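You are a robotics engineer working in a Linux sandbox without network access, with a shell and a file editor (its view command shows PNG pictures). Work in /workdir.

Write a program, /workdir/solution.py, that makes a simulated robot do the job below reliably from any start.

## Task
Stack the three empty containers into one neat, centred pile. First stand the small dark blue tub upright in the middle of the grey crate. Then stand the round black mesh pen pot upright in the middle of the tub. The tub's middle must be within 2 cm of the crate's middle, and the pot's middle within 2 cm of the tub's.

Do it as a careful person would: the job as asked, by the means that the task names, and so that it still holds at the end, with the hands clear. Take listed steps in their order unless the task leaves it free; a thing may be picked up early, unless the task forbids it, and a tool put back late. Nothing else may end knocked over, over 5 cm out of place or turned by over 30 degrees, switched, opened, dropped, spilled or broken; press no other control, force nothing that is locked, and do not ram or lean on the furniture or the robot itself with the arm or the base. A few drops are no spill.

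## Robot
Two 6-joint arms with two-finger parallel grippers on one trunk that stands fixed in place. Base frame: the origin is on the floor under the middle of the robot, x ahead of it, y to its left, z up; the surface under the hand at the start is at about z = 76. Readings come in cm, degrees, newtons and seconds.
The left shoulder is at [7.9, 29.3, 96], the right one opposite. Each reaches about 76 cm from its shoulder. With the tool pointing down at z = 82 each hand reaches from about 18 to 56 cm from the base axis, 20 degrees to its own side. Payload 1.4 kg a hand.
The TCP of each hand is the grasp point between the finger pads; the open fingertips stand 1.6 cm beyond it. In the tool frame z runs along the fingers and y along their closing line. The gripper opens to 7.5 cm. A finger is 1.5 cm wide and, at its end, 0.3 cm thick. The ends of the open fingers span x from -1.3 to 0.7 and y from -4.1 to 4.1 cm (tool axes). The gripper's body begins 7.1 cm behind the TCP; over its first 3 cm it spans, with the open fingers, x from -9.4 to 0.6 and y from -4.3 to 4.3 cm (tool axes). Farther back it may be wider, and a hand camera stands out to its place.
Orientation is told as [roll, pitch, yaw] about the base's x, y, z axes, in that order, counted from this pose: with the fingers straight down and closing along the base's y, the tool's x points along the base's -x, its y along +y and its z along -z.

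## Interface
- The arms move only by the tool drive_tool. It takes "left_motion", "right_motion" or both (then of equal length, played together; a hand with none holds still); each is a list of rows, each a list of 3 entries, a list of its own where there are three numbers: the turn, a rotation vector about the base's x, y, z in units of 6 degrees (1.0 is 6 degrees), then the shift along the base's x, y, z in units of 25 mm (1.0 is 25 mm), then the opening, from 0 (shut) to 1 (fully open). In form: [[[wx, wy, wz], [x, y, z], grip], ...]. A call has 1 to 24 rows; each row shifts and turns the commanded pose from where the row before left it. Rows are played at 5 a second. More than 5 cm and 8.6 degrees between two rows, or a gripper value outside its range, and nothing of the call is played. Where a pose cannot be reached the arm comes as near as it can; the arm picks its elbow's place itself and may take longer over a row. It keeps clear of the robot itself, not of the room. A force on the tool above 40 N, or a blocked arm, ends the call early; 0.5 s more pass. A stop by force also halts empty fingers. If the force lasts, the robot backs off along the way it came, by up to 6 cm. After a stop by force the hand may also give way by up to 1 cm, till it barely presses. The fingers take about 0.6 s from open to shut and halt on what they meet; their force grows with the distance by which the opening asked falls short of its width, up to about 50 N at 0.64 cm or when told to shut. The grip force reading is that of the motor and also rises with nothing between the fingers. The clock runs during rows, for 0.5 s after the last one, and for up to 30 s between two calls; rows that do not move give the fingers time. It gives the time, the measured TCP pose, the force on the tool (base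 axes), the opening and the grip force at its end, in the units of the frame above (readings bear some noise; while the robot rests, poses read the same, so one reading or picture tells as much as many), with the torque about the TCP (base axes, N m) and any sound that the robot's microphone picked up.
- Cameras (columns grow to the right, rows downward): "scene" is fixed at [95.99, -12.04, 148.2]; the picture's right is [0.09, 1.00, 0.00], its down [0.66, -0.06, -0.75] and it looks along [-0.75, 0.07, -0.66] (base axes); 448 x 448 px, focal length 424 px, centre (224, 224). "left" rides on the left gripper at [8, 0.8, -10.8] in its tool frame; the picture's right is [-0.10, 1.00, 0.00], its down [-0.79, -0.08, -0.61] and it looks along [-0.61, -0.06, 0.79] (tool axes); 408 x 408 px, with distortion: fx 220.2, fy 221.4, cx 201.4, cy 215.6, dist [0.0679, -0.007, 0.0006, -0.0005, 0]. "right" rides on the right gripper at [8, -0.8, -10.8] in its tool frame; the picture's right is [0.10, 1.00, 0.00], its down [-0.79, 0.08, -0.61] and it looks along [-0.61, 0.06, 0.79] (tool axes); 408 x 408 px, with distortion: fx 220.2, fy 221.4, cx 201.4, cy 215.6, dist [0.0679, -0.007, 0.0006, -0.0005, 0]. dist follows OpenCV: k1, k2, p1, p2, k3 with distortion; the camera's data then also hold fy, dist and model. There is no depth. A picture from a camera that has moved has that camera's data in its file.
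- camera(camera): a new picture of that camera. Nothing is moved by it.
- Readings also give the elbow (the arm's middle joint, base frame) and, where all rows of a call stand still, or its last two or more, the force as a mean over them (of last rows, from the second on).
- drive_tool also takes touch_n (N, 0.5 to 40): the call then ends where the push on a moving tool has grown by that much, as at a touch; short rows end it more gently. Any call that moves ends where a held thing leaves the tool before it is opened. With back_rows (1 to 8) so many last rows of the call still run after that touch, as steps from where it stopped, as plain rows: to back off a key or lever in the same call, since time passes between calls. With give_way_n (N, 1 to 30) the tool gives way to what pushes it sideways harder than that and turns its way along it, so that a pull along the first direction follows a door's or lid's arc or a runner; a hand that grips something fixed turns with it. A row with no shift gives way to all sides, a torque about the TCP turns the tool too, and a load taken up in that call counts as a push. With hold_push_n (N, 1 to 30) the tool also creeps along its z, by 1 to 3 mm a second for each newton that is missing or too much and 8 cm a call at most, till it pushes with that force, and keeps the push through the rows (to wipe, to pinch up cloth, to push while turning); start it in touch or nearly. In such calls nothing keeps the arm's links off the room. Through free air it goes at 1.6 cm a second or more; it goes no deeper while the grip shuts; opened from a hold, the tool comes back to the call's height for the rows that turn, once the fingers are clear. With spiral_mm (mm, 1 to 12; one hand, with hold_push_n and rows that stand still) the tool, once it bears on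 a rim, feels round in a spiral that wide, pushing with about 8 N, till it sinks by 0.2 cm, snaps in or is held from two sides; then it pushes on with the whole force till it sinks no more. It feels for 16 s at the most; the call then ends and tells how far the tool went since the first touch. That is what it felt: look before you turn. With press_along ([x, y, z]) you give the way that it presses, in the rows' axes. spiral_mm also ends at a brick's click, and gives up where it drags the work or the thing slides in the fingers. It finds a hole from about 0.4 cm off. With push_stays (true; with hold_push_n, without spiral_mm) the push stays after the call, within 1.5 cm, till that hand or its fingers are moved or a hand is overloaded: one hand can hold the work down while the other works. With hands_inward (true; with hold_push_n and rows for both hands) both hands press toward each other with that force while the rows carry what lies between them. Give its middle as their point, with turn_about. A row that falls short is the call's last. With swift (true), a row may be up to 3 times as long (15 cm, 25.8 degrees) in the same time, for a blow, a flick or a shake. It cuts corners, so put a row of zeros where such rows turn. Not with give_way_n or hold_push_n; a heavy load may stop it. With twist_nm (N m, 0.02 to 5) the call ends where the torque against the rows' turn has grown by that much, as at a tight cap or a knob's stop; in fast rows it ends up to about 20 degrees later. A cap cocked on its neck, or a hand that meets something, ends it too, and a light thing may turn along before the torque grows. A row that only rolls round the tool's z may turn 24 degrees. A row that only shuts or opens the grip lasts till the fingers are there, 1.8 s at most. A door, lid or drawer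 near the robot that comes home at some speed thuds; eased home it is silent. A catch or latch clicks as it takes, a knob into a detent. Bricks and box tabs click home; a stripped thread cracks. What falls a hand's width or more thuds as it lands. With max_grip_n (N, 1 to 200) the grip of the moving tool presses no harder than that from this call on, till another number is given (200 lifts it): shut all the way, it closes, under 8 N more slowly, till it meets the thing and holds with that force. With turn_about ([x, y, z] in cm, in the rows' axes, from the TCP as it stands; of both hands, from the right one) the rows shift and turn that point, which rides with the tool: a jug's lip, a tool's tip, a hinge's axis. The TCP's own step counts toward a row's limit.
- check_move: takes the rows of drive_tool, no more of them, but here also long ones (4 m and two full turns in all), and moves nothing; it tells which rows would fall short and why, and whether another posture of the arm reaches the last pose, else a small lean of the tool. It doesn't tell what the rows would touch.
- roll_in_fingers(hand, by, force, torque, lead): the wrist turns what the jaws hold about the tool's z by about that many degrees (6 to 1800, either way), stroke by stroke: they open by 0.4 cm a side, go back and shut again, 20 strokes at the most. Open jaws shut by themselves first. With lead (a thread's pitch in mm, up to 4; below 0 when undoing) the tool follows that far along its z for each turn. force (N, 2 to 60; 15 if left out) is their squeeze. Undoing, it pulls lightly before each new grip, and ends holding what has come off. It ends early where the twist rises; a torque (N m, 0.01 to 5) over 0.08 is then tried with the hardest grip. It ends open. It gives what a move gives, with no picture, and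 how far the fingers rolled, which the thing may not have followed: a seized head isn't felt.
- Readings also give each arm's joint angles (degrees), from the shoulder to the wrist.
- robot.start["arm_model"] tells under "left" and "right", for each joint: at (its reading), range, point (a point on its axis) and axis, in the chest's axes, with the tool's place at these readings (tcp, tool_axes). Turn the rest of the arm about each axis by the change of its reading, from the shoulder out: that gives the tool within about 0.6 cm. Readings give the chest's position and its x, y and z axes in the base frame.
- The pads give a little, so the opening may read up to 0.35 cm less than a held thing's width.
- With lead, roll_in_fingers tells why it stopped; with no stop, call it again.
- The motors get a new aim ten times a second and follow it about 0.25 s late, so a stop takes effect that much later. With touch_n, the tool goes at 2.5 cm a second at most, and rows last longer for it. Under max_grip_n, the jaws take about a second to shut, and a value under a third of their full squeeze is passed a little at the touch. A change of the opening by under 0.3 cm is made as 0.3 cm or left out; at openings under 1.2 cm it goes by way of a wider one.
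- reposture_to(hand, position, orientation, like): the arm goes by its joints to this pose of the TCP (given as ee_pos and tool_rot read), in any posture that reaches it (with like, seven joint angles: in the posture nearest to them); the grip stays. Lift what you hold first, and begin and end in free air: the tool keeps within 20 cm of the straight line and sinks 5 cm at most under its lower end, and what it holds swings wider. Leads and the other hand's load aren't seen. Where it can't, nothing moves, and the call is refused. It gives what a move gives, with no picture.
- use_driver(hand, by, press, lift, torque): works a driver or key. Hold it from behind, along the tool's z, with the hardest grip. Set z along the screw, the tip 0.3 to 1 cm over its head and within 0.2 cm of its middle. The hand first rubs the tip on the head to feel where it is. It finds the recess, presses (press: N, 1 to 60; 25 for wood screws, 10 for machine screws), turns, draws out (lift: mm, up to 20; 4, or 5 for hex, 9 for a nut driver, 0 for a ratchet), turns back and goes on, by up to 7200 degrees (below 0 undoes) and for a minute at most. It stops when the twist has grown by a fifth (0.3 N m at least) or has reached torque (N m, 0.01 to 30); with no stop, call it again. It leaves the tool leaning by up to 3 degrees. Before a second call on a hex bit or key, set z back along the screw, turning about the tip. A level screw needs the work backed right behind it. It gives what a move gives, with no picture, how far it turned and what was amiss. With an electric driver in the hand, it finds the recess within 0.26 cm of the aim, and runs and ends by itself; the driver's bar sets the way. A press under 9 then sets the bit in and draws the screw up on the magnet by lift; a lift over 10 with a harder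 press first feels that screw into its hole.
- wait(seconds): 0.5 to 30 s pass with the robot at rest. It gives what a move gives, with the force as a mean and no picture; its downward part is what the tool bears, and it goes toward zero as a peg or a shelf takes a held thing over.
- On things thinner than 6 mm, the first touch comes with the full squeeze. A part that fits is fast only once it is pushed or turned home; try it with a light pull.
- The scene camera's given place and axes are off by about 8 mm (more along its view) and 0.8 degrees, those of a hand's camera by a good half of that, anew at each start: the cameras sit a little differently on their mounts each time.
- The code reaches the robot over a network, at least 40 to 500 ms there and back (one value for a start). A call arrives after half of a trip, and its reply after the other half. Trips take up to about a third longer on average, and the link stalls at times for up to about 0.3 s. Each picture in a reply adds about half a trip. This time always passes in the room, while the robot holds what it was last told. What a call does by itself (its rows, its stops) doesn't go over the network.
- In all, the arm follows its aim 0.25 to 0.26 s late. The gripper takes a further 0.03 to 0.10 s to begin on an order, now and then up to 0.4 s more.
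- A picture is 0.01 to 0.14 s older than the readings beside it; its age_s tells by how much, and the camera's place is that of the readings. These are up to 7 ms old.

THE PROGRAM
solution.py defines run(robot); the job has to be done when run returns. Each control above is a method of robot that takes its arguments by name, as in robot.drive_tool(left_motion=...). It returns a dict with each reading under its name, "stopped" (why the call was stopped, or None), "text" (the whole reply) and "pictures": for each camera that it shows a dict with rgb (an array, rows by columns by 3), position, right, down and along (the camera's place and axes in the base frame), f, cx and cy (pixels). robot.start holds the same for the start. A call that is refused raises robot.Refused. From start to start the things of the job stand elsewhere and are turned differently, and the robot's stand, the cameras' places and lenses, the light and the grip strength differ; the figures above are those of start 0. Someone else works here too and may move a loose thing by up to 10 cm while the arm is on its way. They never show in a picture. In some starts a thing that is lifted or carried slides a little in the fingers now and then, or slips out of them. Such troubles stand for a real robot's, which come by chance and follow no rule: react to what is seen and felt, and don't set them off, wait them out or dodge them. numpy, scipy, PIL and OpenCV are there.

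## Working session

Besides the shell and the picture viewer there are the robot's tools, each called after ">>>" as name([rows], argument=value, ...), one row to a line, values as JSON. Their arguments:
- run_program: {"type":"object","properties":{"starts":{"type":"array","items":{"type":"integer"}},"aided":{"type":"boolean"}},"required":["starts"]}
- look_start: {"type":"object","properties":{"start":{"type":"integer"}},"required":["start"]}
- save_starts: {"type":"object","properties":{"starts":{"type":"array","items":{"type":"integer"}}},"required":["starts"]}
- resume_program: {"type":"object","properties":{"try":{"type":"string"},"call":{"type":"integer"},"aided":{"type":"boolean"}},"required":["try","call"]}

Start 0 reads:
t: 0.0
left_ee_pos: [34.91, 18.66, 95.04]
left_tool_rot: [0.1, -0.5, 0.0]
left_contact_force: [0.0, 1.2, -0.5]
left_torque: [-0.02, -0.02, -0.02]
left_width: 7.49
left_gripper_force: 0.1
left_joint angles: [18.9, 17.4, 0.0, 91.1, 71.1, 90.2, 18.9]
left_elbow: [15.41, 26.78, 121.2]
right_ee_pos: [29.77, -15.02, 97.09]
right_tool_rot: [0.3, 0.1, -0.2]
right_contact_force: [0.4, 0.2, 0.2]
right_torque: [0.03, -0.02, -0.01]
right_width: 7.49
right_gripper_force: 0.0
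right_joint angles: [27.8, 10.2, 0.0, 95.5, 74.2, 89.7, 28.0]
right_elbow: [11.92, -26.9, 122.0]
chest position: [0.0, 0.0, 95.99]
chest axes: [[1.0, -0.0002, 0.0], [0.0002, 1.0, 0.0], [0.0, 0.0, 1.0]]
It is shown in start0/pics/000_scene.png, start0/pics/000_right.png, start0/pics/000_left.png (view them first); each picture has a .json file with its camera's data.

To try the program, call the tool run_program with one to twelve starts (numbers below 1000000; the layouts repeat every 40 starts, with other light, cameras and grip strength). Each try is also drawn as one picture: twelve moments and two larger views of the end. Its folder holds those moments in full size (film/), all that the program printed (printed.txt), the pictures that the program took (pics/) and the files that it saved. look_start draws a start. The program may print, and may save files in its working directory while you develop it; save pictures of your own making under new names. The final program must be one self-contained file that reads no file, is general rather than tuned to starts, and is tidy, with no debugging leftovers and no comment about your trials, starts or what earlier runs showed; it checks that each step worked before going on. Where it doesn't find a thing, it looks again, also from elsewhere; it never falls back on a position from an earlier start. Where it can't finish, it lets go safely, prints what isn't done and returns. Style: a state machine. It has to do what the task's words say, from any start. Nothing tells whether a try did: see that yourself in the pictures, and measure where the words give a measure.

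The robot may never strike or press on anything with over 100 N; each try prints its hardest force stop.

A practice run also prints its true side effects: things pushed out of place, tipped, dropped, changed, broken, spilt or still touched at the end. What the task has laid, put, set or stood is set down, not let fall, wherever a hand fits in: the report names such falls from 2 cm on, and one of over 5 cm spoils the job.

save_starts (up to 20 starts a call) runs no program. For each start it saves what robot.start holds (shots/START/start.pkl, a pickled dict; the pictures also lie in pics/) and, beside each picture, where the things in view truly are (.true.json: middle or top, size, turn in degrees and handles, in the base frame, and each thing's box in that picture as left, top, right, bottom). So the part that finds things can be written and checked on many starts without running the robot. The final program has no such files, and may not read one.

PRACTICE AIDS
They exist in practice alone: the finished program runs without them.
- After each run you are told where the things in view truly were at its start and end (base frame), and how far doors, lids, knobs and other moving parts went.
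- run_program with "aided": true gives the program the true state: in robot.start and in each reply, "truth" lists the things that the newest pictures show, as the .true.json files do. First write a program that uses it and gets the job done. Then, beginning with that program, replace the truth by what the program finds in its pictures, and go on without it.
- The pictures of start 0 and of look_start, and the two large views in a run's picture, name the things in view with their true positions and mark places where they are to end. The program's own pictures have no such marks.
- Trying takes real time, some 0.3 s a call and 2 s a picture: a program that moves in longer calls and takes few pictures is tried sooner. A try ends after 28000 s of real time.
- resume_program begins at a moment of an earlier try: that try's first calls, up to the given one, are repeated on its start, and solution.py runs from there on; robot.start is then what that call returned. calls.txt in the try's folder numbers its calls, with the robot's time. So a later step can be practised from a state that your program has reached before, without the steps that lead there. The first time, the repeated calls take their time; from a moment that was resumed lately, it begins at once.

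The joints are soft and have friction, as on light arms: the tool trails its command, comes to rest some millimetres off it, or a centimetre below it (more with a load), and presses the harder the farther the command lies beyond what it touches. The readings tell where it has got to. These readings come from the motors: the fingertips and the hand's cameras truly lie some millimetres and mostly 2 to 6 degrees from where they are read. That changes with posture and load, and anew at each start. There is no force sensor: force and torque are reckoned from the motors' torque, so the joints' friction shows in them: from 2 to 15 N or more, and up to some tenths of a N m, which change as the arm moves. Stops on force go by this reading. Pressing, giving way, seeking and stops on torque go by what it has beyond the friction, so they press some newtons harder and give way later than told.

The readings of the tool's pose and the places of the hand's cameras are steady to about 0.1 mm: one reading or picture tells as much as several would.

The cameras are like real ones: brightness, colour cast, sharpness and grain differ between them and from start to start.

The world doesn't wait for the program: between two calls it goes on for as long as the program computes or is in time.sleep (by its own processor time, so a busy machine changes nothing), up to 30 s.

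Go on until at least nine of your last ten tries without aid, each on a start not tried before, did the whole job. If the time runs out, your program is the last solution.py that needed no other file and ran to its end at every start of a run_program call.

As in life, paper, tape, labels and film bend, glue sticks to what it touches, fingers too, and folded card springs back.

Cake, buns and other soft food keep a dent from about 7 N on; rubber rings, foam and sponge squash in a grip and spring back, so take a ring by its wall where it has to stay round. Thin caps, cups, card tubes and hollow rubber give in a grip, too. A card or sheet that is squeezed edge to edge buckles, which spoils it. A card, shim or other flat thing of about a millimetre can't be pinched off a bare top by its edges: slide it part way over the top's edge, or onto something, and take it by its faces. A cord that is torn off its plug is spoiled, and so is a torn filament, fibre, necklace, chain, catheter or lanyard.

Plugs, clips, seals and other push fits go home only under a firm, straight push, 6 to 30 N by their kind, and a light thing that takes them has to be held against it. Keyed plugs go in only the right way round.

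```bash
cd /workdir; ls -laR . | head -50; cat start0/pics/*.json; nproc; free -g; python3 -c "import cv2, scipy, numpy, PIL; print(cv2.__version__, scipy.__version__, numpy.__version__)"; python3 --version; pip list 2>/dev/null
```

```text
.:
total 16
drwxr-xr-x  4 agent agent 4096 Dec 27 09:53 .
drwxr-xr-x 22 root  root  4096 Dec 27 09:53 ..
drwxr-xr-x  2 agent agent 4096 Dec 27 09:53 pics
drwxr-xr-x  3 agent agent 4096 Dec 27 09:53 start0

./pics:
total 8
drwxr-xr-x 2 agent agent 4096 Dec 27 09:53 .
drwxr-xr-x 4 agent agent 4096 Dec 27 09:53 ..

./start0:
total 12
drwxr-xr-x 3 agent agent 4096 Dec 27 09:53 .
drwxr-xr-x 4 agent agent 4096 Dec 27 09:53 ..
drwxr-xr-x 2 agent agent 4096 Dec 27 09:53 pics

./start0/pics:
total 748
drwxr-xr-x 2 agent agent   4096 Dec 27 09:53 .
drwxr-xr-x 3 agent agent   4096 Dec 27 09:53 ..
-rw-r--r-- 1 agent agent    273 Jan  1  1970 000_left.json
-rw-r--r-- 1 agent agent 211147 Jan  1  1970 000_left.png
-rw-r--r-- 1 agent agent    273 Jan  1  1970 000_right.json
-rw-r--r-- 1 agent agent 234827 Jan  1  1970 000_right.png
-rw-r--r-- 1 agent agent    195 Jan  1  1970 000_scene.json
-rw-r--r-- 1 agent agent 292098 Jan  1  1970 000_scene.png
{"position": [26.95, 19.48, 105.78], "right": [0.097, 0.9953, 0.0032], "down": [0.7817, -0.0783, 0.6188], "along": [0.6161, -0.0576, -0.7857], "f": 220.2, "cx": 201.4, "cy": 215.6, "fy": 221.4, "dist": [0.0679, -0.007, 0.0006, -0.0005, 0], "model": "radial", "age_s": 0.11}{"position": [21.76, -15.8, 107.97], "right": [-0.0947, 0.9955, 0.0061], "down": [0.7884, 0.0712, 0.611], "along": [0.6079, 0.0627, -0.7915], "f": 220.2, "cx": 201.4, "cy": 215.6, "fy": 221.4, "dist": [0.0679, -0.007, 0.0006, -0.0005, 0], "model": "radial", "age_s": 0.096}{"position": [95.99, -12.04, 148.2], "right": [0.0931, 0.9957, 0.0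], "down": [0.6576, -0.0615, -0.7509], "along": [-0.7476, 0.0699, -0.6605], "f": 423.5, "cx": 224.0, "cy": 224.0, "age_s": 0.117}2
               total        used        free      shared  buff/cache   available
Mem:               3           0           3           0           0           3
Swap:              0           0           0
4.12.0 1.16.1 2.3.5
Python 3.13.15
```

View /workdir/start0/pics/000_scene.png

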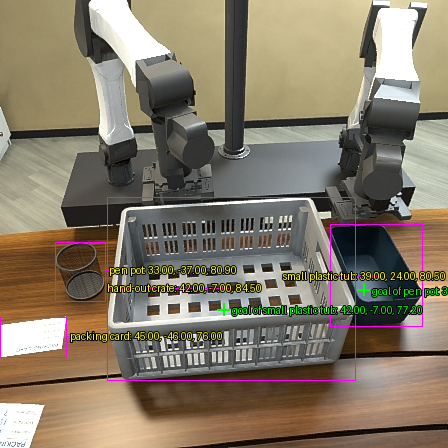

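View /workdir/start0/pics/000_left.png

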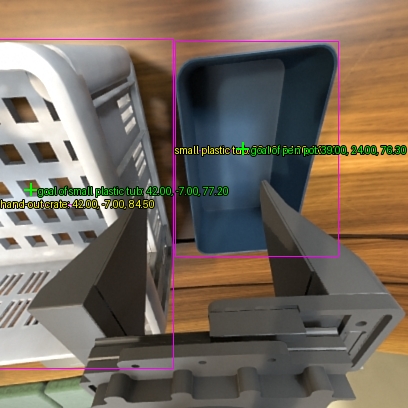

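View /workdir/start0/pics/000_right.png

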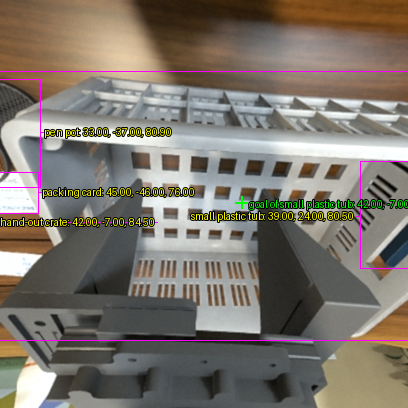

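>>> save_starts(starts=[0,1,2,3,4,5,6,7,8,9,10,11,12,13,14,15,16,17,18,19])

```text
shots/0: start.pkl, pics/000_scene.true.json, pics/000_right.true.json, pics/000_left.true.json
shots/1: start.pkl, pics/000_scene.true.json, pics/000_right.true.json, pics/000_left.true.json
shots/2: start.pkl, pics/000_scene.true.json, pics/000_right.true.json, pics/000_left.true.json
shots/3: start.pkl, pics/000_scene.true.json, pics/000_right.true.json, pics/000_left.true.json
shots/4: start.pkl, pics/000_scene.true.json, pics/000_right.true.json, pics/000_left.true.json
shots/5: start.pkl, pics/000_scene.true.json, pics/000_right.true.json, pics/000_left.true.json
shots/6: start.pkl, pics/000_scene.true.json, pics/000_right.true.json, pics/000_left.true.json
shots/7: start.pkl, pics/000_scene.true.json, pics/000_right.true.json, pics/000_left.true.json
shots/8: start.pkl, pics/000_scene.true.json, pics/000_right.true.json, pics/000_left.true.json
shots/9: start.pkl, pics/000_scene.true.json, pics/000_right.true.json, pics/000_left.true.json
shots/10: start.pkl, pics/000_scene.true.json, pics/000_right.true.json, pics/000_left.true.json
shots/11: start.pkl, pics/000_scene.true.json, pics/000_right.true.json, pics/000_left.true.json
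shots/12: start.pkl, pics/000_scene.true.json, pics/000_right.true.json, pics/000_left.true.json
shots/13: start.pkl, pics/000_scene.true.json, pics/000_right.true.json, pics/000_left.true.json
shots/14: start.pkl, pics/000_scene.true.json, pics/000_right.true.json, pics/000_left.true.json
shots/15: start.pkl, pics/000_scene.true.json, pics/000_right.true.json, pics/000_left.true.json
shots/16: start.pkl, pics/000_scene.true.json, pics/000_right.true.json, pics/000_left.true.json
shots/17: start.pkl, pics/000_scene.true.json, pics/000_right.true.json, pics/000_left.true.json
shots/18: start.pkl, pics/000_scene.true.json, pics/000_right.true.json, pics/000_left.true.json
shots/19: start.pkl, pics/000_scene.true.json, pics/000_right.true.json, pics/000_left.true.json
```

```bash
cd /workdir; ls -la shots/0 shots/0/pics; cat shots/0/pics/000_scene.true.json; echo; cat shots/0/pics/000_left.true.json; echo; python3 -c "
import pickle
d=pickle.load(open('shots/0/start.pkl','rb'))
for k,v in d.items():
    if k=='pictures':
        for c,p in v.items(): print(c,{a:(b if a!='rgb' else b.shape) for a,b in p.items()})
    else: print(k,repr(v))
"
```

```text
shots/0:
total 1584
drwxr-xr-x  3 agent agent    4096 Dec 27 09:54 .
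drwxr-xr-x 22 agent agent    4096 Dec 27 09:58 ..
drwxr-xr-x  2 agent agent    4096 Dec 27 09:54 pics
-rw-r--r--  1 agent agent 1605718 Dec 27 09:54 start.pkl

shots/0/pics:
total 764
drwxr-xr-x 2 agent agent   4096 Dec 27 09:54 .
drwxr-xr-x 3 agent agent   4096 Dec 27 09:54 ..
-rw-r--r-- 1 agent agent    273 Jan  1  1970 000_left.json
-rw-r--r-- 1 agent agent 215307 Jan  1  1970 000_left.png
-rw-r--r-- 1 agent agent    855 Jan  1  1970 000_left.true.json
-rw-r--r-- 1 agent agent    273 Jan  1  1970 000_right.json
-rw-r--r-- 1 agent agent 236273 Jan  1  1970 000_right.png
-rw-r--r-- 1 agent agent    910 Jan  1  1970 000_right.true.json
-rw-r--r-- 1 agent agent    195 Jan  1  1970 000_scene.json
-rw-r--r-- 1 agent agent 291857 Jan  1  1970 000_scene.png
-rw-r--r-- 1 agent agent    911 Jan  1  1970 000_scene.true.json
{"time_s": 0.0, "things": [{"name": "small plastic tub", "centre": [39.0, 24.0, 80.5], "size": [21.5, 12.7, 9.1], "yaw": 0.0, "tilt": 0, "foot_top_z": [76.0, 85.1], "box": [330, 224, 422, 326]}, {"name": "crate", "top": [42.0, -7.0, 77.2], "size": [36.2, 26.2], "yaw": -90.0}, {"name": "pen pot", "centre": [33.0, -37.0, 80.9], "size": [8.0, 8.0, 9.8], "yaw": -90.0, "tilt": 0, "foot_top_z": [76.0, 85.8], "box": [55, 242, 105, 301]}, {"name": "small plastic tub", "top": [39.0, 24.0, 76.3], "size": [18.8, 10.0], "yaw": 0.0}, {"name": "hand-out crate", "centre": [42.0, -7.0, 84.5], "size": [40.0, 30.0, 17.0], "yaw": -90.0, "tilt": 0, "foot_top_z": [76.0, 93.0], "handles": [[42.0, 12.5, 91.5], [42.0, -26.5, 91.5]], "box": [107, 197, 355, 380]}, {"name": "packing card", "centre": [45.0, -46.0, 76.0], "size": [12.7, 7.6, 0.0], "yaw": -86.0, "tilt": 0, "foot_top_z": [76.0, 76.0], "box": [0, 317, 66, 357]}]}
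{"time_s": 0.0, "things": [{"name": "small plastic tub", "centre": [39.0, 24.0, 80.5], "size": [21.5, 12.7, 9.1], "yaw": 0.0, "tilt": 0, "foot_top_z": [76.0, 85.1], "box": [175, 41, 338, 256]}, {"name": "crate", "top": [42.0, -7.0, 77.2], "size": [36.2, 26.2], "yaw": -90.0}, {"name": "pen pot", "centre": [33.0, -37.0, 80.9], "size": [8.0, 8.0, 9.8], "yaw": -90.0, "tilt": 0, "foot_top_z": [76.0, 85.8]}, {"name": "small plastic tub", "top": [39.0, 24.0, 76.3], "size": [18.8, 10.0], "yaw": 0.0}, {"name": "hand-out crate", "centre": [42.0, -7.0, 84.5], "size": [40.0, 30.0, 17.0], "yaw": -90.0, "tilt": 0, "foot_top_z": [76.0, 93.0], "handles": [[42.0, 12.5, 91.5], [42.0, -26.5, 91.5]], "box": [-20, 39, 173, 368]}, {"name": "packing card", "centre": [45.0, -46.0, 76.0], "size": [12.7, 7.6, 0.0], "yaw": -86.0, "tilt": 0, "foot_top_z": [76.0, 76.0]}]}
stopped None
text 't: 0.0\nleft_ee_pos: [34.91, 18.66, 95.04]\nleft_tool_rot: [0.1, -0.5, 0.0]\nleft_contact_force: [0.0, 1.2, -0.5]\nleft_torque: [-0.02, -0.02, -0.02]\nleft_width: 7.49\nleft_gripper_force: 0.1\nleft_joint angles: [18.9, 17.4, 0.0, 91.1, 71.1, 90.2, 18.9]\nleft_elbow: [15.41, 26.78, 121.2]\nright_ee_pos: [29.77, -15.02, 97.09]\nright_tool_rot: [0.3, 0.1, -0.2]\nright_contact_force: [0.4, 0.2, 0.2]\nright_torque: [0.03, -0.02, -0.01]\nright_width: 7.49\nright_gripper_force: 0.0\nright_joint angles: [27.8, 10.2, 0.0, 95.5, 74.2, 89.7, 28.0]\nright_elbow: [11.92, -26.9, 122.0]\nchest position: [0.0, 0.0, 95.99]\nchest axes: [[1.0, -0.0002, 0.0], [0.0002, 1.0, 0.0], [0.0, 0.0, 1.0]]'
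t 0.0
left_ee_pos [34.91, 18.66, 95.04]
left_tool_rot [0.1, -0.5, 0.0]
left_contact_force [0.0, 1.2, -0.5]
left_torque [-0.02, -0.02, -0.02]
left_width 7.49
left_gripper_force 0.1
left_joint angles [18.9, 17.4, 0.0, 91.1, 71.1, 90.2, 18.9]
left_elbow [15.41, 26.78, 121.2]
right_ee_pos [29.77, -15.02, 97.09]
right_tool_rot [0.3, 0.1, -0.2]
right_contact_force [0.4, 0.2, 0.2]
right_torque [0.03, -0.02, -0.01]
right_width 7.49
right_gripper_force 0.0
right_joint angles [27.8, 10.2, 0.0, 95.5, 74.2, 89.7, 28.0]
right_elbow [11.92, -26.9, 122.0]
chest position [0.0, 0.0, 95.99]
chest axes [[1.0, -0.0002, 0.0], [0.0002, 1.0, 0.0], [0.0, 0.0, 1.0]]
scene {'position': array([ 95.99, -12.04, 148.2 ]), 'right': array([0.0931, 0.9957, 0.    ]), 'down': array([ 0.6576, -0.0615, -0.7509]), 'along': array([-0.7476,  0.0699, -0.6605]), 'f': 423.5, 'cx': 224.0, 'cy': 224.0, 'age_s': 0.117, 'rgb': (448, 448, 3)}
right {'position': array([ 21.76, -15.8 , 107.97]), 'right': array([-0.0947,  0.9955,  0.0061]), 'down': array([0.7884, 0.0712, 0.611 ]), 'along': array([ 0.6079,  0.0627, -0.7915]), 'f': 220.2, 'cx': 201.4, 'cy': 215.6, 'fy': 221.4, 'dist': array([ 0.0679, -0.007 ,  0.0006, -0.0005,  0.    ]), 'model': 'radial', 'age_s': 0.096, 'rgb': (408, 408, 3)}
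left {'position': array([ 26.95,  19.48, 105.78]), 'right': array([0.097 , 0.9953, 0.0032]), 'down': array([ 0.7817, -0.0783,  0.6188]), 'along': array([ 0.6161, -0.0576, -0.7857]), 'f': 220.2, 'cx': 201.4, 'cy': 215.6, 'fy': 221.4, 'dist': array([ 0.0679, -0.007 ,  0.0006, -0.0005,  0.    ]), 'model': 'radial', 'age_s': 0.11, 'rgb': (408, 408, 3)}
arm_model {'left': {'at': [18.9, 17.42, 0.0, 91.13, 71.05, 90.25, 18.95], 'range': [[-148.0, 173.0], [-88.0, 118.0], [0.0, 0.0], [2.0, 175.0], [-88.0, 88.0], [2.0, 178.0], [-118.0, 118.0]], 'point': [[6.0, 30.0, -4.09], [7.89, 29.35, 0.0], [7.89, 29.35, 0.0], [15.37, 26.79, 25.19], [39.15, 18.65, 23.08], [42.94, 17.36, 15.71], [39.23, 18.64, 12.15]], 'axis': [[0.0, 0.0, -1.0], [0.3238, 0.9461, 0.0], [0.0, 0.0, 0.0], [0.3238, 0.9461, 0.0], [0.3238, 0.9461, 0.0], [0.9461, -0.3238, 0.0069], [-0.0079, -0.0019, 1.0]], 'slides': [False, False, False, False, False, False, False], 'tcp': [34.93, 18.66, -0.98], 'tool_axes': [[-1.0, -0.0009, -0.0079], [-0.001, 1.0, 0.0019], [0.0079, 0.0019, -1.0]]}, 'right': {'at': [27.82, 10.18, 0.0, 95.54, 74.24, 89.66, 27.96], 'range': [[-148.0, 173.0], [-88.0, 118.0], [0.0, 0.0], [2.0, 175.0], [-88.0, 88.0], [2.0, 178.0], [-118.0, 118.0]], 'point': [[6.0, -30.0, -4.09], [7.77, -29.06, 0.0], [7.77, -29.06, 0.0], [11.9, -26.89, 25.98], [34.19, -15.12, 25.12], [37.69, -13.28, 17.72], [34.19, -15.1, 14.19]], 'axis': [[0.0, 0.0, 1.0], [-0.4666, 0.8845, 0.0], [0.0, 0.0, 0.0], [-0.4666, 0.8845, 0.0], [-0.4666, 0.8845, 0.0], [-0.8845, -0.4666, -0.0006], [-0.0023, 0.0055, -1.0]], 'slides': [False, False, False, False, False, False, False], 'tcp': [29.76, -15.02, 1.1], 'tool_axes': [[-1.0, 0.0025, 0.0023], [0.0025, 1.0, 0.0055], [-0.0023, 0.0055, -1.0]]}}
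```

>>> save_starts(starts=[20,21,22,23,24,25,26,27,28,29,30,31,32,33,34,35,36,37,38,39])

```text
shots/20: start.pkl, pics/000_scene.true.json, pics/000_right.true.json, pics/000_left.true.json
shots/21: start.pkl, pics/000_scene.true.json, pics/000_right.true.json, pics/000_left.true.json
shots/22: start.pkl, pics/000_scene.true.json, pics/000_right.true.json, pics/000_left.true.json
shots/23: start.pkl, pics/000_scene.true.json, pics/000_right.true.json, pics/000_left.true.json
shots/24: start.pkl, pics/000_scene.true.json, pics/000_right.true.json, pics/000_left.true.json
shots/25: start.pkl, pics/000_scene.true.json, pics/000_right.true.json, pics/000_left.true.json
shots/26: start.pkl, pics/000_scene.true.json, pics/000_right.true.json, pics/000_left.true.json
shots/27: start.pkl, pics/000_scene.true.json, pics/000_right.true.json, pics/000_left.true.json
shots/28: start.pkl, pics/000_scene.true.json, pics/000_right.true.json, pics/000_left.true.json
shots/29: start.pkl, pics/000_scene.true.json, pics/000_right.true.json, pics/000_left.true.json
shots/30: start.pkl, pics/000_scene.true.json, pics/000_right.true.json, pics/000_left.true.json
shots/31: start.pkl, pics/000_scene.true.json, pics/000_right.true.json, pics/000_left.true.json
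shots/32: start.pkl, pics/000_scene.true.json, pics/000_right.true.json, pics/000_left.true.json
shots/33: start.pkl, pics/000_scene.true.json, pics/000_right.true.json, pics/000_left.true.json
shots/34: start.pkl, pics/000_scene.true.json, pics/000_right.true.json, pics/000_left.true.json
shots/35: start.pkl, pics/000_scene.true.json, pics/000_right.true.json, pics/000_left.true.json
shots/36: start.pkl, pics/000_scene.true.json, pics/000_right.true.json, pics/000_left.true.json
shots/37: start.pkl, pics/000_scene.true.json, pics/000_right.true.json, pics/000_left.true.json
shots/38: start.pkl, pics/000_scene.true.json, pics/000_right.true.json, pics/000_left.true.json
shots/39: start.pkl, pics/000_scene.true.json, pics/000_right.true.json, pics/000_left.true.json
```

```bash
cd /workdir; mkdir -p dev; cat > dev/summ.py <<'E'
import pickle,json,sys,glob,numpy as np
from PIL import Image
ids=sorted(int(p.split('/')[-1]) for p in glob.glob('shots/*'))
for i in ids:
    d=pickle.load(open(f'shots/{i}/start.pkl','rb'))
    t=json.load(open(f'shots/{i}/pics/000_scene.true.json'))['things']
    s=f'{i:3d} '
    for th in t:
        if 'centre' in th: s+=f"{th['name'][-6:]} {th['centre']} {th['size']} y{th['yaw']} | "
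    print(s)
    p=d['pictures']['scene']
    print('      L',d['left_ee_pos'],'R',d['right_ee_pos'],'cam',p['position'],p['f'],p['rgb'].shape, d['chest position'])
E
python3 dev/summ.py
```

```text
  0 ic tub [39.0, 24.0, 80.5] [21.5, 12.7, 9.1] y0.0 | en pot [33.0, -37.0, 80.9] [8.0, 8.0, 9.8] y-90.0 |  crate [42.0, -7.0, 84.5] [40.0, 30.0, 17.0] y-90.0 | g card [45.0, -46.0, 76.0] [12.7, 7.6, 0.0] y-86.0 | 
      L [34.91, 18.66, 95.04] R [29.77, -15.02, 97.09] cam [ 95.99 -12.04 148.2 ] 423.5 (448, 448, 3) [0.0, 0.0, 95.99]
  1 ic tub [39.0, 29.0, 80.5] [21.5, 12.7, 9.1] y0.0 | en pot [33.0, -32.0, 80.9] [8.0, 8.0, 9.8] y-90.0 |  crate [42.0, -2.0, 84.5] [40.0, 30.0, 17.0] y-90.0 | g card [45.0, -41.0, 76.0] [12.7, 7.6, 0.0] y-86.0 | 
      L [38.64, 20.94, 94.94] R [31.67, -10.7, 98.5] cam [158.27  38.86 187.29] 615.4 (448, 448, 3) [0.0, -0.01, 96.03]
  2 ic tub [49.0, 29.0, 80.5] [21.5, 12.7, 9.1] y0.0 | en pot [43.0, -32.0, 80.9] [8.0, 8.0, 9.8] y-90.0 | e pack [38.4, 78.8, 78.5] [19.2, 10.0, 5.0] y-40.0 |  crate [52.0, -2.0, 84.5] [40.0, 30.0, 17.0] y-90.0 | sachet [40.3, 83.8, 81.5] [14.4, 10.0, 1.2] y-78.0 | e pack [55.2, 80.9, 83.6] [19.2, 10.0, 5.0] y-7.0 | e pack [46.4, 85.9, 78.5] [19.2, 10.0, 5.0] y-37.0 | e pack [65.8, 76.2, 78.5] [19.2, 10.0, 5.0] y-4.0 | 
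      L [29.73, 55.57, 95.09] R [26.65, -6.96, 99.79] cam [115.34  23.88 152.51] 381.9 (448, 448, 3) [-0.01, -0.01, 96.0]
  3 ic tub [44.0, 24.0, 80.5] [21.5, 12.7, 9.1] y0.0 | en pot [38.0, -37.0, 80.9] [8.0, 8.0, 9.8] y-90.0 |  crate [47.0, -7.0, 84.5] [40.0, 30.0, 17.0] y-90.0 | e pack [33.4, 73.8, 78.5] [19.2, 10.0, 5.0] y-40.0 | sachet [35.3, 78.8, 81.5] [14.4, 10.0, 1.2] y-78.0 | g card [50.0, -46.0, 76.0] [12.7, 7.6, 0.0] y-86.0 | e pack [50.2, 75.9, 83.6] [19.2, 10.0, 5.0] y-7.0 | e pack [41.4, 80.9, 78.5] [19.2, 10.0, 5.0] y-37.0 | 
      L [25.7, 46.57, 100.42] R [29.77, -14.98, 97.75] cam [ 94.66  -1.32 163.36] 458.6 (448, 448, 3) [0.01, 0.01, 95.99]
  4 ic tub [44.0, 34.0, 80.5] [21.5, 12.7, 9.1] y0.0 | en pot [38.0, -27.0, 80.9] [8.0, 8.0, 9.8] y-90.0 |  crate [47.0, 3.0, 84.5] [40.0, 30.0, 17.0] y-90.0 | e pack [33.4, 83.8, 78.5] [19.2, 10.0, 5.0] y-40.0 | g card [50.0, -36.0, 76.0] [12.7, 7.6, 0.0] y-86.0 | sachet [35.3, 88.8, 81.5] [14.4, 10.0, 1.2] y-78.0 | 
      L [21.44, 50.95, 100.1] R [27.02, -4.32, 94.99] cam [ 94.66  18.65 165.06] 494.7 (448, 448, 3) [-0.0, 0.01, 96.01]
  5 ic tub [49.0, 24.0, 80.5] [21.5, 12.7, 9.1] y0.0 | en pot [43.0, -37.0, 80.9] [8.0, 8.0, 9.8] y-90.0 |  crate [52.0, -7.0, 84.5] [40.0, 30.0, 17.0] y-90.0 | e pack [38.4, 73.8, 78.5] [19.2, 10.0, 5.0] y-40.0 | sachet [40.3, 78.8, 81.5] [14.4, 10.0, 1.2] y-78.0 | e pack [55.2, 75.9, 83.6] [19.2, 10.0, 5.0] y-7.0 | e pack [46.4, 80.9, 78.5] [19.2, 10.0, 5.0] y-37.0 | g card [55.0, -46.0, 76.0] [12.7, 7.6, 0.0] y-86.0 | e pack [65.8, 71.2, 78.5] [19.2, 10.0, 5.0] y-4.0 | e pack [64.2, 81.5, 87.6] [19.2, 10.0, 5.0] y-88.0 | e pack [54.7, 89.8, 83.4] [19.2, 10.0, 5.0] y-165.0 | 
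      L [32.11, 52.81, 94.93] R [35.9, -16.41, 95.04] cam [124.46  -0.69 138.13] 375.2 (448, 448, 3) [-0.0, -0.0, 96.02]
  6 ic tub [44.0, 29.0, 80.5] [21.5, 12.7, 9.1] y0.0 | en pot [38.0, -32.0, 80.9] [8.0, 8.0, 9.8] y-90.0 |  crate [47.0, -2.0, 84.5] [40.0, 30.0, 17.0] y-90.0 | e pack [33.4, 78.8, 78.5] [19.2, 10.0, 5.0] y-40.0 | sachet [35.3, 83.8, 81.5] [14.4, 10.0, 1.2] y-78.0 | g card [50.0, -41.0, 76.0] [12.7, 7.6, 0.0] y-86.0 | e pack [50.2, 80.9, 83.6] [19.2, 10.0, 5.0] y-7.0 | 
      L [23.77, 48.87, 100.89] R [32.41, -7.85, 95.07] cam [115.76 -14.03 137.98] 426.6 (448, 448, 3) [-0.0, 0.01, 96.02]
  7 ic tub [39.0, 24.0, 80.5] [21.5, 12.7, 9.1] y0.0 | en pot [33.0, -37.0, 80.9] [8.0, 8.0, 9.8] y-90.0 |  crate [42.0, -7.0, 84.5] [40.0, 30.0, 17.0] y-90.0 | e pack [28.4, 73.8, 78.5] [19.2, 10.0, 5.0] y-40.0 | e pack [45.2, 75.9, 83.6] [19.2, 10.0, 5.0] y-7.0 | sachet [30.3, 78.8, 81.5] [14.4, 10.0, 1.2] y-78.0 | e pack [36.4, 80.9, 78.5] [19.2, 10.0, 5.0] y-37.0 | e pack [55.8, 71.2, 78.5] [19.2, 10.0, 5.0] y-4.0 | e pack [54.2, 81.5, 87.6] [19.2, 10.0, 5.0] y-88.0 | g card [45.0, -46.0, 76.0] [12.7, 7.6, 0.0] y-86.0 | 
      L [32.09, 52.99, 95.13] R [31.8, -10.42, 94.98] cam [107.16  -1.46 149.26] 483.0 (448, 448, 3) [-0.01, 0.01, 96.0]
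  8 ic tub [49.0, 24.0, 80.5] [21.5, 12.7, 9.1] y0.0 | en pot [43.0, -37.0, 80.9] [8.0, 8.0, 9.8] y-90.0 | e pack [38.4, 73.8, 78.5] [19.2, 10.0, 5.0] y-40.0 | sachet [40.3, 78.8, 81.5] [14.4, 10.0, 1.2] y-78.0 |  crate [52.0, -7.0, 84.5] [40.0, 30.0, 17.0] y-90.0 | e pack [55.2, 75.9, 83.6] [19.2, 10.0, 5.0] y-7.0 | e pack [46.4, 80.9, 78.5] [19.2, 10.0, 5.0] y-37.0 | e pack [65.8, 71.2, 78.5] [19.2, 10.0, 5.0] y-4.0 | e pack [64.2, 81.5, 87.6] [19.2, 10.0, 5.0] y-88.0 | e pack [54.7, 89.8, 83.4] [19.2, 10.0, 5.0] y-165.0 | 
      L [32.11, 52.83, 94.98] R [25.52, -9.72, 101.84] cam [ 95.98   5.18 170.27] 493.3 (448, 448, 3) [0.01, 0.0, 95.99]
  9 ic tub [49.0, 39.0, 80.5] [21.5, 12.7, 9.1] y0.0 | en pot [43.0, -22.0, 80.9] [8.0, 8.0, 9.8] y-90.0 |  crate [52.0, 8.0, 84.5] [40.0, 30.0, 17.0] y-90.0 | e pack [38.4, 88.8, 78.5] [19.2, 10.0, 5.0] y-40.0 | sachet [40.3, 93.8, 81.5] [14.4, 10.0, 1.2] y-78.0 | e pack [46.4, 95.9, 78.5] [19.2, 10.0, 5.0] y-37.0 | 
      L [24.28, 59.82, 94.98] R [27.33, -0.29, 94.92] cam [137.51  47.79 176.45] 549.0 (448, 448, 3) [0.01, -0.0, 96.0]
 10 ic tub [39.0, 24.0, 80.5] [21.5, 12.7, 9.1] y0.0 | en pot [33.0, -37.0, 80.9] [8.0, 8.0, 9.8] y-90.0 |  crate [42.0, -7.0, 84.5] [40.0, 30.0, 17.0] y-90.0 | g card [45.0, -46.0, 76.0] [12.7, 7.6, 0.0] y-86.0 | 
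      L [31.61, 11.19, 98.82] R [31.23, -11.98, 94.98] cam [104.28   6.39 135.78] 442.2 (448, 448, 3) [0.01, -0.0, 95.99]
 11 ic tub [44.0, 39.0, 80.5] [21.5, 12.7, 9.1] y0.0 | en pot [38.0, -22.0, 80.9] [8.0, 8.0, 9.8] y-90.0 |  crate [47.0, 8.0, 84.5] [40.0, 30.0, 17.0] y-90.0 | e pack [33.4, 88.8, 78.5] [19.2, 10.0, 5.0] y-40.0 | sachet [35.3, 93.8, 81.5] [14.4, 10.0, 1.2] y-78.0 | g card [50.0, -31.0, 76.0] [12.7, 7.6, 0.0] y-86.0 | e pack [50.2, 90.9, 83.6] [19.2, 10.0, 5.0] y-7.0 | e pack [41.4, 95.9, 78.5] [19.2, 10.0, 5.0] y-37.0 | 
      L [23.26, 60.35, 94.98] R [27.21, -2.68, 94.97] cam [ 92.07  37.84 168.35] 545.8 (448, 448, 3) [0.01, 0.0, 96.01]
 12 ic tub [44.0, 24.0, 80.5] [21.5, 12.7, 9.1] y0.0 | en pot [38.0, -37.0, 80.9] [8.0, 8.0, 9.8] y-90.0 |  crate [47.0, -7.0, 84.5] [40.0, 30.0, 17.0] y-90.0 | e pack [33.4, 73.8, 78.5] [19.2, 10.0, 5.0] y-40.0 | sachet [35.3, 78.8, 81.5] [14.4, 10.0, 1.2] y-78.0 | e pack [50.2, 75.9, 83.6] [19.2, 10.0, 5.0] y-7.0 | e pack [41.4, 80.9, 78.5] [19.2, 10.0, 5.0] y-37.0 | g card [50.0, -46.0, 76.0] [12.7, 7.6, 0.0] y-86.0 | 
      L [25.77, 46.49, 101.98] R [31.88, -10.08, 95.01] cam [161.24  15.83 203.28] 615.4 (448, 448, 3) [-0.02, -0.01, 96.0]
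 13 ic tub [39.0, 29.0, 80.5] [21.5, 12.7, 9.1] y0.0 | en pot [33.0, -32.0, 80.9] [8.0, 8.0, 9.8] y-90.0 |  crate [42.0, -2.0, 84.5] [40.0, 30.0, 17.0] y-90.0 | e pack [28.4, 78.8, 78.5] [19.2, 10.0, 5.0] y-40.0 | g card [45.0, -41.0, 76.0] [12.7, 7.6, 0.0] y-86.0 | sachet [30.3, 83.8, 81.5] [14.4, 10.0, 1.2] y-78.0 | e pack [45.2, 80.9, 83.6] [19.2, 10.0, 5.0] y-7.0 | 
      L [23.55, 49.24, 102.29] R [32.44, -7.25, 95.01] cam [111.74 -27.42 187.38] 615.4 (448, 448, 3) [0.01, 0.01, 96.0]
 14 ic tub [54.0, 24.0, 80.5] [21.5, 12.7, 9.1] y0.0 | en pot [48.0, -37.0, 80.9] [8.0, 8.0, 9.8] y-90.0 |  crate [57.0, -7.0, 84.5] [40.0, 30.0, 17.0] y-90.0 | e pack [43.4, 73.8, 78.5] [19.2, 10.0, 5.0] y-40.0 | sachet [45.3, 78.8, 81.5] [14.4, 10.0, 1.2] y-78.0 | 
      L [26.1, 46.79, 99.32] R [31.57, -10.97, 94.97] cam [179.31 -17.29 192.86] 615.4 (448, 448, 3) [-0.01, -0.01, 96.0]
 15 ic tub [44.0, 24.0, 80.5] [21.5, 12.7, 9.1] y0.0 | en pot [38.0, -37.0, 80.9] [8.0, 8.0, 9.8] y-90.0 |  crate [47.0, -7.0, 84.5] [40.0, 30.0, 17.0] y-90.0 | e pack [33.4, 73.8, 78.5] [19.2, 10.0, 5.0] y-40.0 | sachet [35.3, 78.8, 81.5] [14.4, 10.0, 1.2] y-78.0 | e pack [50.2, 75.9, 83.6] [19.2, 10.0, 5.0] y-7.0 | e pack [41.4, 80.9, 78.5] [19.2, 10.0, 5.0] y-37.0 | 
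      L [25.92, 46.8, 99.89] R [30.66, -13.43, 101.42] cam [113.55 -24.76 190.18] 615.4 (448, 448, 3) [-0.01, 0.02, 95.99]
 16 ic tub [39.0, 29.0, 80.5] [21.5, 12.7, 9.1] y0.0 | en pot [33.0, -32.0, 80.9] [8.0, 8.0, 9.8] y-90.0 |  crate [42.0, -2.0, 84.5] [40.0, 30.0, 17.0] y-90.0 | g card [45.0, -41.0, 76.0] [12.7, 7.6, 0.0] y-86.0 | 
      L [33.61, 21.01, 94.95] R [26.04, -7.84, 98.37] cam [-38.33  61.17 172.64] 591.2 (448, 448, 3) [-0.01, 0.0, 95.99]
 17 ic tub [44.0, 34.0, 80.5] [21.5, 12.7, 9.1] y0.0 | en pot [38.0, -27.0, 80.9] [8.0, 8.0, 9.8] y-90.0 |  crate [47.0, 3.0, 84.5] [40.0, 30.0, 17.0] y-90.0 | e pack [33.4, 83.8, 78.5] [19.2, 10.0, 5.0] y-40.0 | g card [50.0, -36.0, 76.0] [12.7, 7.6, 0.0] y-86.0 | 
      L [21.8, 51.2, 99.31] R [26.96, -4.59, 94.95] cam [121.21   0.77 188.42] 615.4 (448, 448, 3) [0.0, -0.01, 95.98]
 18 ic tub [39.0, 29.0, 80.5] [21.5, 12.7, 9.1] y0.0 | en pot [33.0, -32.0, 80.9] [8.0, 8.0, 9.8] y-90.0 |  crate [42.0, -2.0, 84.5] [40.0, 30.0, 17.0] y-90.0 | e pack [28.4, 78.8, 78.5] [19.2, 10.0, 5.0] y-40.0 | sachet [30.3, 83.8, 81.5] [14.4, 10.0, 1.2] y-78.0 | e pack [45.2, 80.9, 83.6] [19.2, 10.0, 5.0] y-7.0 | g card [45.0, -41.0, 76.0] [12.7, 7.6, 0.0] y-86.0 | 
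      L [23.08, 48.88, 102.5] R [26.39, -7.14, 99.09] cam [119.48  26.42 184.11] 615.4 (448, 448, 3) [0.01, 0.0, 96.0]
 19 ic tub [44.0, 19.0, 80.5] [21.5, 12.7, 9.1] y0.0 | en pot [38.0, -42.0, 80.9] [8.0, 8.0, 9.8] y-90.0 |  crate [47.0, -12.0, 84.5] [40.0, 30.0, 17.0] y-90.0 | e pack [33.4, 68.8, 78.5] [19.2, 10.0, 5.0] y-40.0 | sachet [35.3, 73.8, 81.5] [14.4, 10.0, 1.2] y-78.0 | e pack [50.2, 70.9, 83.6] [19.2, 10.0, 5.0] y-7.0 | e pack [41.4, 75.9, 78.5] [19.2, 10.0, 5.0] y-37.0 | e pack [60.8, 66.2, 78.5] [19.2, 10.0, 5.0] y-4.0 | e pack [59.2, 76.5, 87.6] [19.2, 10.0, 5.0] y-88.0 | g card [50.0, -51.0, 76.0] [12.7, 7.6, 0.0] y-86.0 | 
      L [34.71, 50.02, 95.08] R [35.89, -16.38, 94.89] cam [116.41  -8.72 139.13] 348.9 (448, 448, 3) [-0.0, 0.01, 96.01]
 20 ic tub [49.0, 24.0, 80.5] [21.5, 12.7, 9.1] y0.0 | en pot [43.0, -37.0, 80.9] [8.0, 8.0, 9.8] y-90.0 |  crate [52.0, -7.0, 84.5] [40.0, 30.0, 17.0] y-90.0 | e pack [38.4, 73.8, 78.5] [19.2, 10.0, 5.0] y-40.0 | g card [55.0, -46.0, 76.0] [12.7, 7.6, 0.0] y-86.0 | sachet [40.3, 78.8, 81.5] [14.4, 10.0, 1.2] y-78.0 | e pack [55.2, 75.9, 83.6] [19.2, 10.0, 5.0] y-7.0 | 
      L [25.93, 46.72, 99.33] R [35.72, -16.84, 95.08] cam [129.58  19.72 182.29] 615.4 (448, 448, 3) [-0.02, -0.01, 96.0]
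 21 ic tub [49.0, 29.0, 80.5] [21.5, 12.7, 9.1] y0.0 | en pot [43.0, -32.0, 80.9] [8.0, 8.0, 9.8] y-90.0 |  crate [52.0, -2.0, 84.5] [40.0, 30.0, 17.0] y-90.0 | e pack [38.4, 78.8, 78.5] [19.2, 10.0, 5.0] y-40.0 | sachet [40.3, 83.8, 81.5] [14.4, 10.0, 1.2] y-78.0 | e pack [55.2, 80.9, 83.6] [19.2, 10.0, 5.0] y-7.0 | e pack [46.4, 85.9, 78.5] [19.2, 10.0, 5.0] y-37.0 | g card [55.0, -41.0, 76.0] [12.7, 7.6, 0.0] y-86.0 | 
      L [29.74, 55.74, 95.12] R [31.05, -11.97, 94.98] cam [153.28   5.06 160.22] 534.1 (448, 448, 3) [0.0, 0.01, 95.99]
 22 ic tub [54.0, 29.0, 80.5] [21.5, 12.7, 9.1] y0.0 | en pot [48.0, -32.0, 80.9] [8.0, 8.0, 9.8] y-90.0 |  crate [57.0, -2.0, 84.5] [40.0, 30.0, 17.0] y-90.0 | e pack [43.4, 78.8, 78.5] [19.2, 10.0, 5.0] y-40.0 | sachet [45.3, 83.8, 81.5] [14.4, 10.0, 1.2] y-78.0 | e pack [51.4, 85.9, 78.5] [19.2, 10.0, 5.0] y-37.0 | e pack [60.2, 80.9, 83.6] [19.2, 10.0, 5.0] y-7.0 | g card [60.0, -41.0, 76.0] [12.7, 7.6, 0.0] y-86.0 | 
      L [30.12, 55.49, 95.1] R [31.82, -10.59, 95.0] cam [183.55  10.62 194.21] 615.4 (448, 448, 3) [0.01, -0.01, 96.0]
 23 ic tub [39.0, 34.0, 80.5] [21.5, 12.7, 9.1] y0.0 | en pot [33.0, -27.0, 80.9] [8.0, 8.0, 9.8] y-90.0 |  crate [42.0, 3.0, 84.5] [40.0, 30.0, 17.0] y-90.0 | g card [45.0, -36.0, 76.0] [12.7, 7.6, 0.0] y-86.0 | 
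      L [31.68, 30.25, 101.68] R [26.99, -4.53, 95.06] cam [122.93  24.95 174.05] 615.4 (448, 448, 3) [0.0, 0.02, 95.99]
 24 ic tub [54.0, 24.0, 80.5] [21.5, 12.7, 9.1] y0.0 | en pot [48.0, -37.0, 80.9] [8.0, 8.0, 9.8] y-90.0 | e pack [43.4, 73.8, 78.5] [19.2, 10.0, 5.0] y-40.0 | sachet [45.3, 78.8, 81.5] [14.4, 10.0, 1.2] y-78.0 |  crate [57.0, -7.0, 84.5] [40.0, 30.0, 17.0] y-90.0 | e pack [51.4, 80.9, 78.5] [19.2, 10.0, 5.0] y-37.0 | e pack [60.2, 75.9, 83.6] [19.2, 10.0, 5.0] y-7.0 | 
      L [32.2, 52.78, 95.04] R [25.55, -9.22, 99.79] cam [127.69  -7.94 138.9 ] 389.5 (448, 448, 3) [0.01, -0.01, 96.0]
 25 ic tub [44.0, 24.0, 80.5] [21.5, 12.7, 9.1] y0.0 | en pot [38.0, -37.0, 80.9] [8.0, 8.0, 9.8] y-90.0 |  crate [47.0, -7.0, 84.5] [40.0, 30.0, 17.0] y-90.0 | e pack [33.4, 73.8, 78.5] [19.2, 10.0, 5.0] y-40.0 | sachet [35.3, 78.8, 81.5] [14.4, 10.0, 1.2] y-78.0 | e pack [50.2, 75.9, 83.6] [19.2, 10.0, 5.0] y-7.0 | e pack [41.4, 80.9, 78.5] [19.2, 10.0, 5.0] y-37.0 | e pack [60.8, 71.2, 78.5] [19.2, 10.0, 5.0] y-4.0 | g card [50.0, -46.0, 76.0] [12.7, 7.6, 0.0] y-86.0 | e pack [59.2, 81.5, 87.6] [19.2, 10.0, 5.0] y-88.0 | 
      L [32.26, 53.26, 95.13] R [36.31, -15.4, 94.91] cam [110.24  13.1  152.25] 358.6 (448, 448, 3) [0.0, -0.02, 96.0]
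 26 ic tub [44.0, 34.0, 80.5] [21.5, 12.7, 9.1] y0.0 | en pot [38.0, -27.0, 80.9] [8.0, 8.0, 9.8] y-90.0 |  crate [47.0, 3.0, 84.5] [40.0, 30.0, 17.0] y-90.0 | e pack [33.4, 83.8, 78.5] [19.2, 10.0, 5.0] y-40.0 | e pack [50.2, 85.9, 83.6] [19.2, 10.0, 5.0] y-7.0 | e pack [41.4, 90.9, 78.5] [19.2, 10.0, 5.0] y-37.0 | g card [50.0, -36.0, 76.0] [12.7, 7.6, 0.0] y-86.0 | e pack [60.8, 81.2, 78.5] [19.2, 10.0, 5.0] y-4.0 | 
      L [26.38, 58.37, 95.25] R [27.1, -3.48, 94.92] cam [109.4   23.07 154.53] 513.2 (448, 448, 3) [-0.0, -0.01, 95.99]
 27 ic tub [44.0, 34.0, 80.5] [21.5, 12.7, 9.1] y0.0 | en pot [38.0, -27.0, 80.9] [8.0, 8.0, 9.8] y-90.0 |  crate [47.0, 3.0, 84.5] [40.0, 30.0, 17.0] y-90.0 | g card [50.0, -36.0, 76.0] [12.7, 7.6, 0.0] y-86.0 | 
      L [37.22, 25.16, 94.97] R [26.82, -3.73, 94.97] cam [-21.61  45.72 144.25] 534.1 (448, 448, 3) [-0.0, -0.01, 96.0]
 28 ic tub [39.0, 34.0, 80.5] [21.5, 12.7, 9.1] y0.0 | en pot [33.0, -27.0, 80.9] [8.0, 8.0, 9.8] y-90.0 |  crate [42.0, 3.0, 84.5] [40.0, 30.0, 17.0] y-90.0 | g card [45.0, -36.0, 76.0] [12.7, 7.6, 0.0] y-86.0 | 
      L [30.55, 24.93, 102.19] R [27.19, -2.84, 95.12] cam [ 95.98  -4.99 152.83] 435.2 (448, 448, 3) [-0.0, 0.0, 96.0]
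 29 ic tub [49.0, 24.0, 80.5] [21.5, 12.7, 9.1] y0.0 | en pot [43.0, -37.0, 80.9] [8.0, 8.0, 9.8] y-90.0 | e pack [38.4, 73.8, 78.5] [19.2, 10.0, 5.0] y-40.0 |  crate [52.0, -7.0, 84.5] [40.0, 30.0, 17.0] y-90.0 | sachet [40.3, 78.8, 81.5] [14.4, 10.0, 1.2] y-78.0 | e pack [55.2, 75.9, 83.6] [19.2, 10.0, 5.0] y-7.0 | e pack [46.4, 80.9, 78.5] [19.2, 10.0, 5.0] y-37.0 | e pack [65.8, 71.2, 78.5] [19.2, 10.0, 5.0] y-4.0 | e pack [64.2, 81.5, 87.6] [19.2, 10.0, 5.0] y-88.0 | e pack [54.7, 89.8, 83.4] [19.2, 10.0, 5.0] y-165.0 | 
      L [32.15, 52.77, 95.05] R [31.08, -11.97, 99.67] cam [122.25  -4.   141.35] 375.2 (448, 448, 3) [0.01, 0.0, 95.99]
 30 ic tub [39.0, 24.0, 80.5] [21.5, 12.7, 9.1] y0.0 | en pot [33.0, -37.0, 80.9] [8.0, 8.0, 9.8] y-90.0 |  crate [42.0, -7.0, 84.5] [40.0, 30.0, 17.0] y-90.0 | g card [45.0, -46.0, 76.0] [12.7, 7.6, 0.0] y-86.0 | 
      L [38.21, 21.5, 95.05] R [30.41, -13.66, 98.11] cam [ 99.89  58.9  168.05] 615.4 (448, 448, 3) [0.0, -0.0, 96.0]
 31 ic tub [44.0, 24.0, 80.5] [21.5, 12.7, 9.1] y0.0 | en pot [38.0, -37.0, 80.9] [8.0, 8.0, 9.8] y-90.0 |  crate [47.0, -7.0, 84.5] [40.0, 30.0, 17.0] y-90.0 | e pack [33.4, 73.8, 78.5] [19.2, 10.0, 5.0] y-40.0 | sachet [35.3, 78.8, 81.5] [14.4, 10.0, 1.2] y-78.0 | e pack [50.2, 75.9, 83.6] [19.2, 10.0, 5.0] y-7.0 | g card [50.0, -46.0, 76.0] [12.7, 7.6, 0.0] y-86.0 | e pack [41.4, 80.9, 78.5] [19.2, 10.0, 5.0] y-37.0 | 
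      L [26.06, 46.98, 99.87] R [31.16, -12.11, 95.07] cam [112.56 -12.22 142.08] 393.2 (448, 448, 3) [0.0, 0.0, 95.99]
 32 ic tub [44.0, 24.0, 80.5] [21.5, 12.7, 9.1] y0.0 | en pot [38.0, -37.0, 80.9] [8.0, 8.0, 9.8] y-90.0 |  crate [47.0, -7.0, 84.5] [40.0, 30.0, 17.0] y-90.0 | e pack [33.4, 73.8, 78.5] [19.2, 10.0, 5.0] y-40.0 | sachet [35.3, 78.8, 81.5] [14.4, 10.0, 1.2] y-78.0 | e pack [50.2, 75.9, 83.6] [19.2, 10.0, 5.0] y-7.0 | e pack [41.4, 80.9, 78.5] [19.2, 10.0, 5.0] y-37.0 | 
      L [25.81, 46.81, 99.87] R [31.76, -10.47, 98.65] cam [109.16  -6.57 147.97] 457.5 (448, 448, 3) [0.01, 0.0, 95.99]
 33 ic tub [49.0, 24.0, 80.5] [21.5, 12.7, 9.1] y0.0 | en pot [43.0, -37.0, 80.9] [8.0, 8.0, 9.8] y-90.0 | e pack [38.4, 73.8, 78.5] [19.2, 10.0, 5.0] y-40.0 |  crate [52.0, -7.0, 84.5] [40.0, 30.0, 17.0] y-90.0 | sachet [40.3, 78.8, 81.5] [14.4, 10.0, 1.2] y-78.0 | e pack [55.2, 75.9, 83.6] [19.2, 10.0, 5.0] y-7.0 | e pack [46.4, 80.9, 78.5] [19.2, 10.0, 5.0] y-37.0 | e pack [64.2, 81.5, 87.6] [19.2, 10.0, 5.0] y-88.0 | 
      L [32.18, 52.86, 95.01] R [30.17, -14.15, 97.52] cam [118.73 -19.63 140.88] 391.1 (448, 448, 3) [-0.01, -0.01, 96.01]
 34 ic tub [44.0, 34.0, 80.5] [21.5, 12.7, 9.1] y0.0 | en pot [38.0, -27.0, 80.9] [8.0, 8.0, 9.8] y-90.0 |  crate [47.0, 3.0, 84.5] [40.0, 30.0, 17.0] y-90.0 | g card [50.0, -36.0, 76.0] [12.7, 7.6, 0.0] y-86.0 | 
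      L [31.33, 29.02, 99.2] R [27.06, -3.81, 94.94] cam [103.12  27.65 146.56] 474.2 (448, 448, 3) [-0.02, 0.0, 96.0]
 35 ic tub [39.0, 24.0, 80.5] [21.5, 12.7, 9.1] y0.0 | en pot [33.0, -37.0, 80.9] [8.0, 8.0, 9.8] y-90.0 |  crate [42.0, -7.0, 84.5] [40.0, 30.0, 17.0] y-90.0 | g card [45.0, -46.0, 76.0] [12.7, 7.6, 0.0] y-86.0 | 
      L [25.81, 9.19, 101.93] R [31.63, -10.84, 95.01] cam [114.13   3.05 179.79] 615.4 (448, 448, 3) [-0.01, 0.0, 96.01]
 36 ic tub [44.0, 29.0, 80.5] [21.5, 12.7, 9.1] y0.0 | en pot [38.0, -32.0, 80.9] [8.0, 8.0, 9.8] y-90.0 |  crate [47.0, -2.0, 84.5] [40.0, 30.0, 17.0] y-90.0 | e pack [33.4, 78.8, 78.5] [19.2, 10.0, 5.0] y-40.0 | sachet [35.3, 83.8, 81.5] [14.4, 10.0, 1.2] y-78.0 | e pack [50.2, 80.9, 83.6] [19.2, 10.0, 5.0] y-7.0 | e pack [41.4, 85.9, 78.5] [19.2, 10.0, 5.0] y-37.0 | e pack [60.8, 76.2, 78.5] [19.2, 10.0, 5.0] y-4.0 | e pack [59.2, 86.5, 87.6] [19.2, 10.0, 5.0] y-88.0 | 
      L [29.47, 56.04, 95.13] R [26.74, -4.87, 94.97] cam [175.01   5.64 193.37] 615.4 (448, 448, 3) [0.01, -0.0, 95.99]Traceback (most recent call last):
  File "/workdir/dev/summ.py", line 9, in <module>
    if 'centre' in th: s+=f"{th['name'][-6:]} {th['centre']} {th['size']} y{th['yaw']} | "
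                                                              ~~^^^^^^^^
KeyError: 'size'
```

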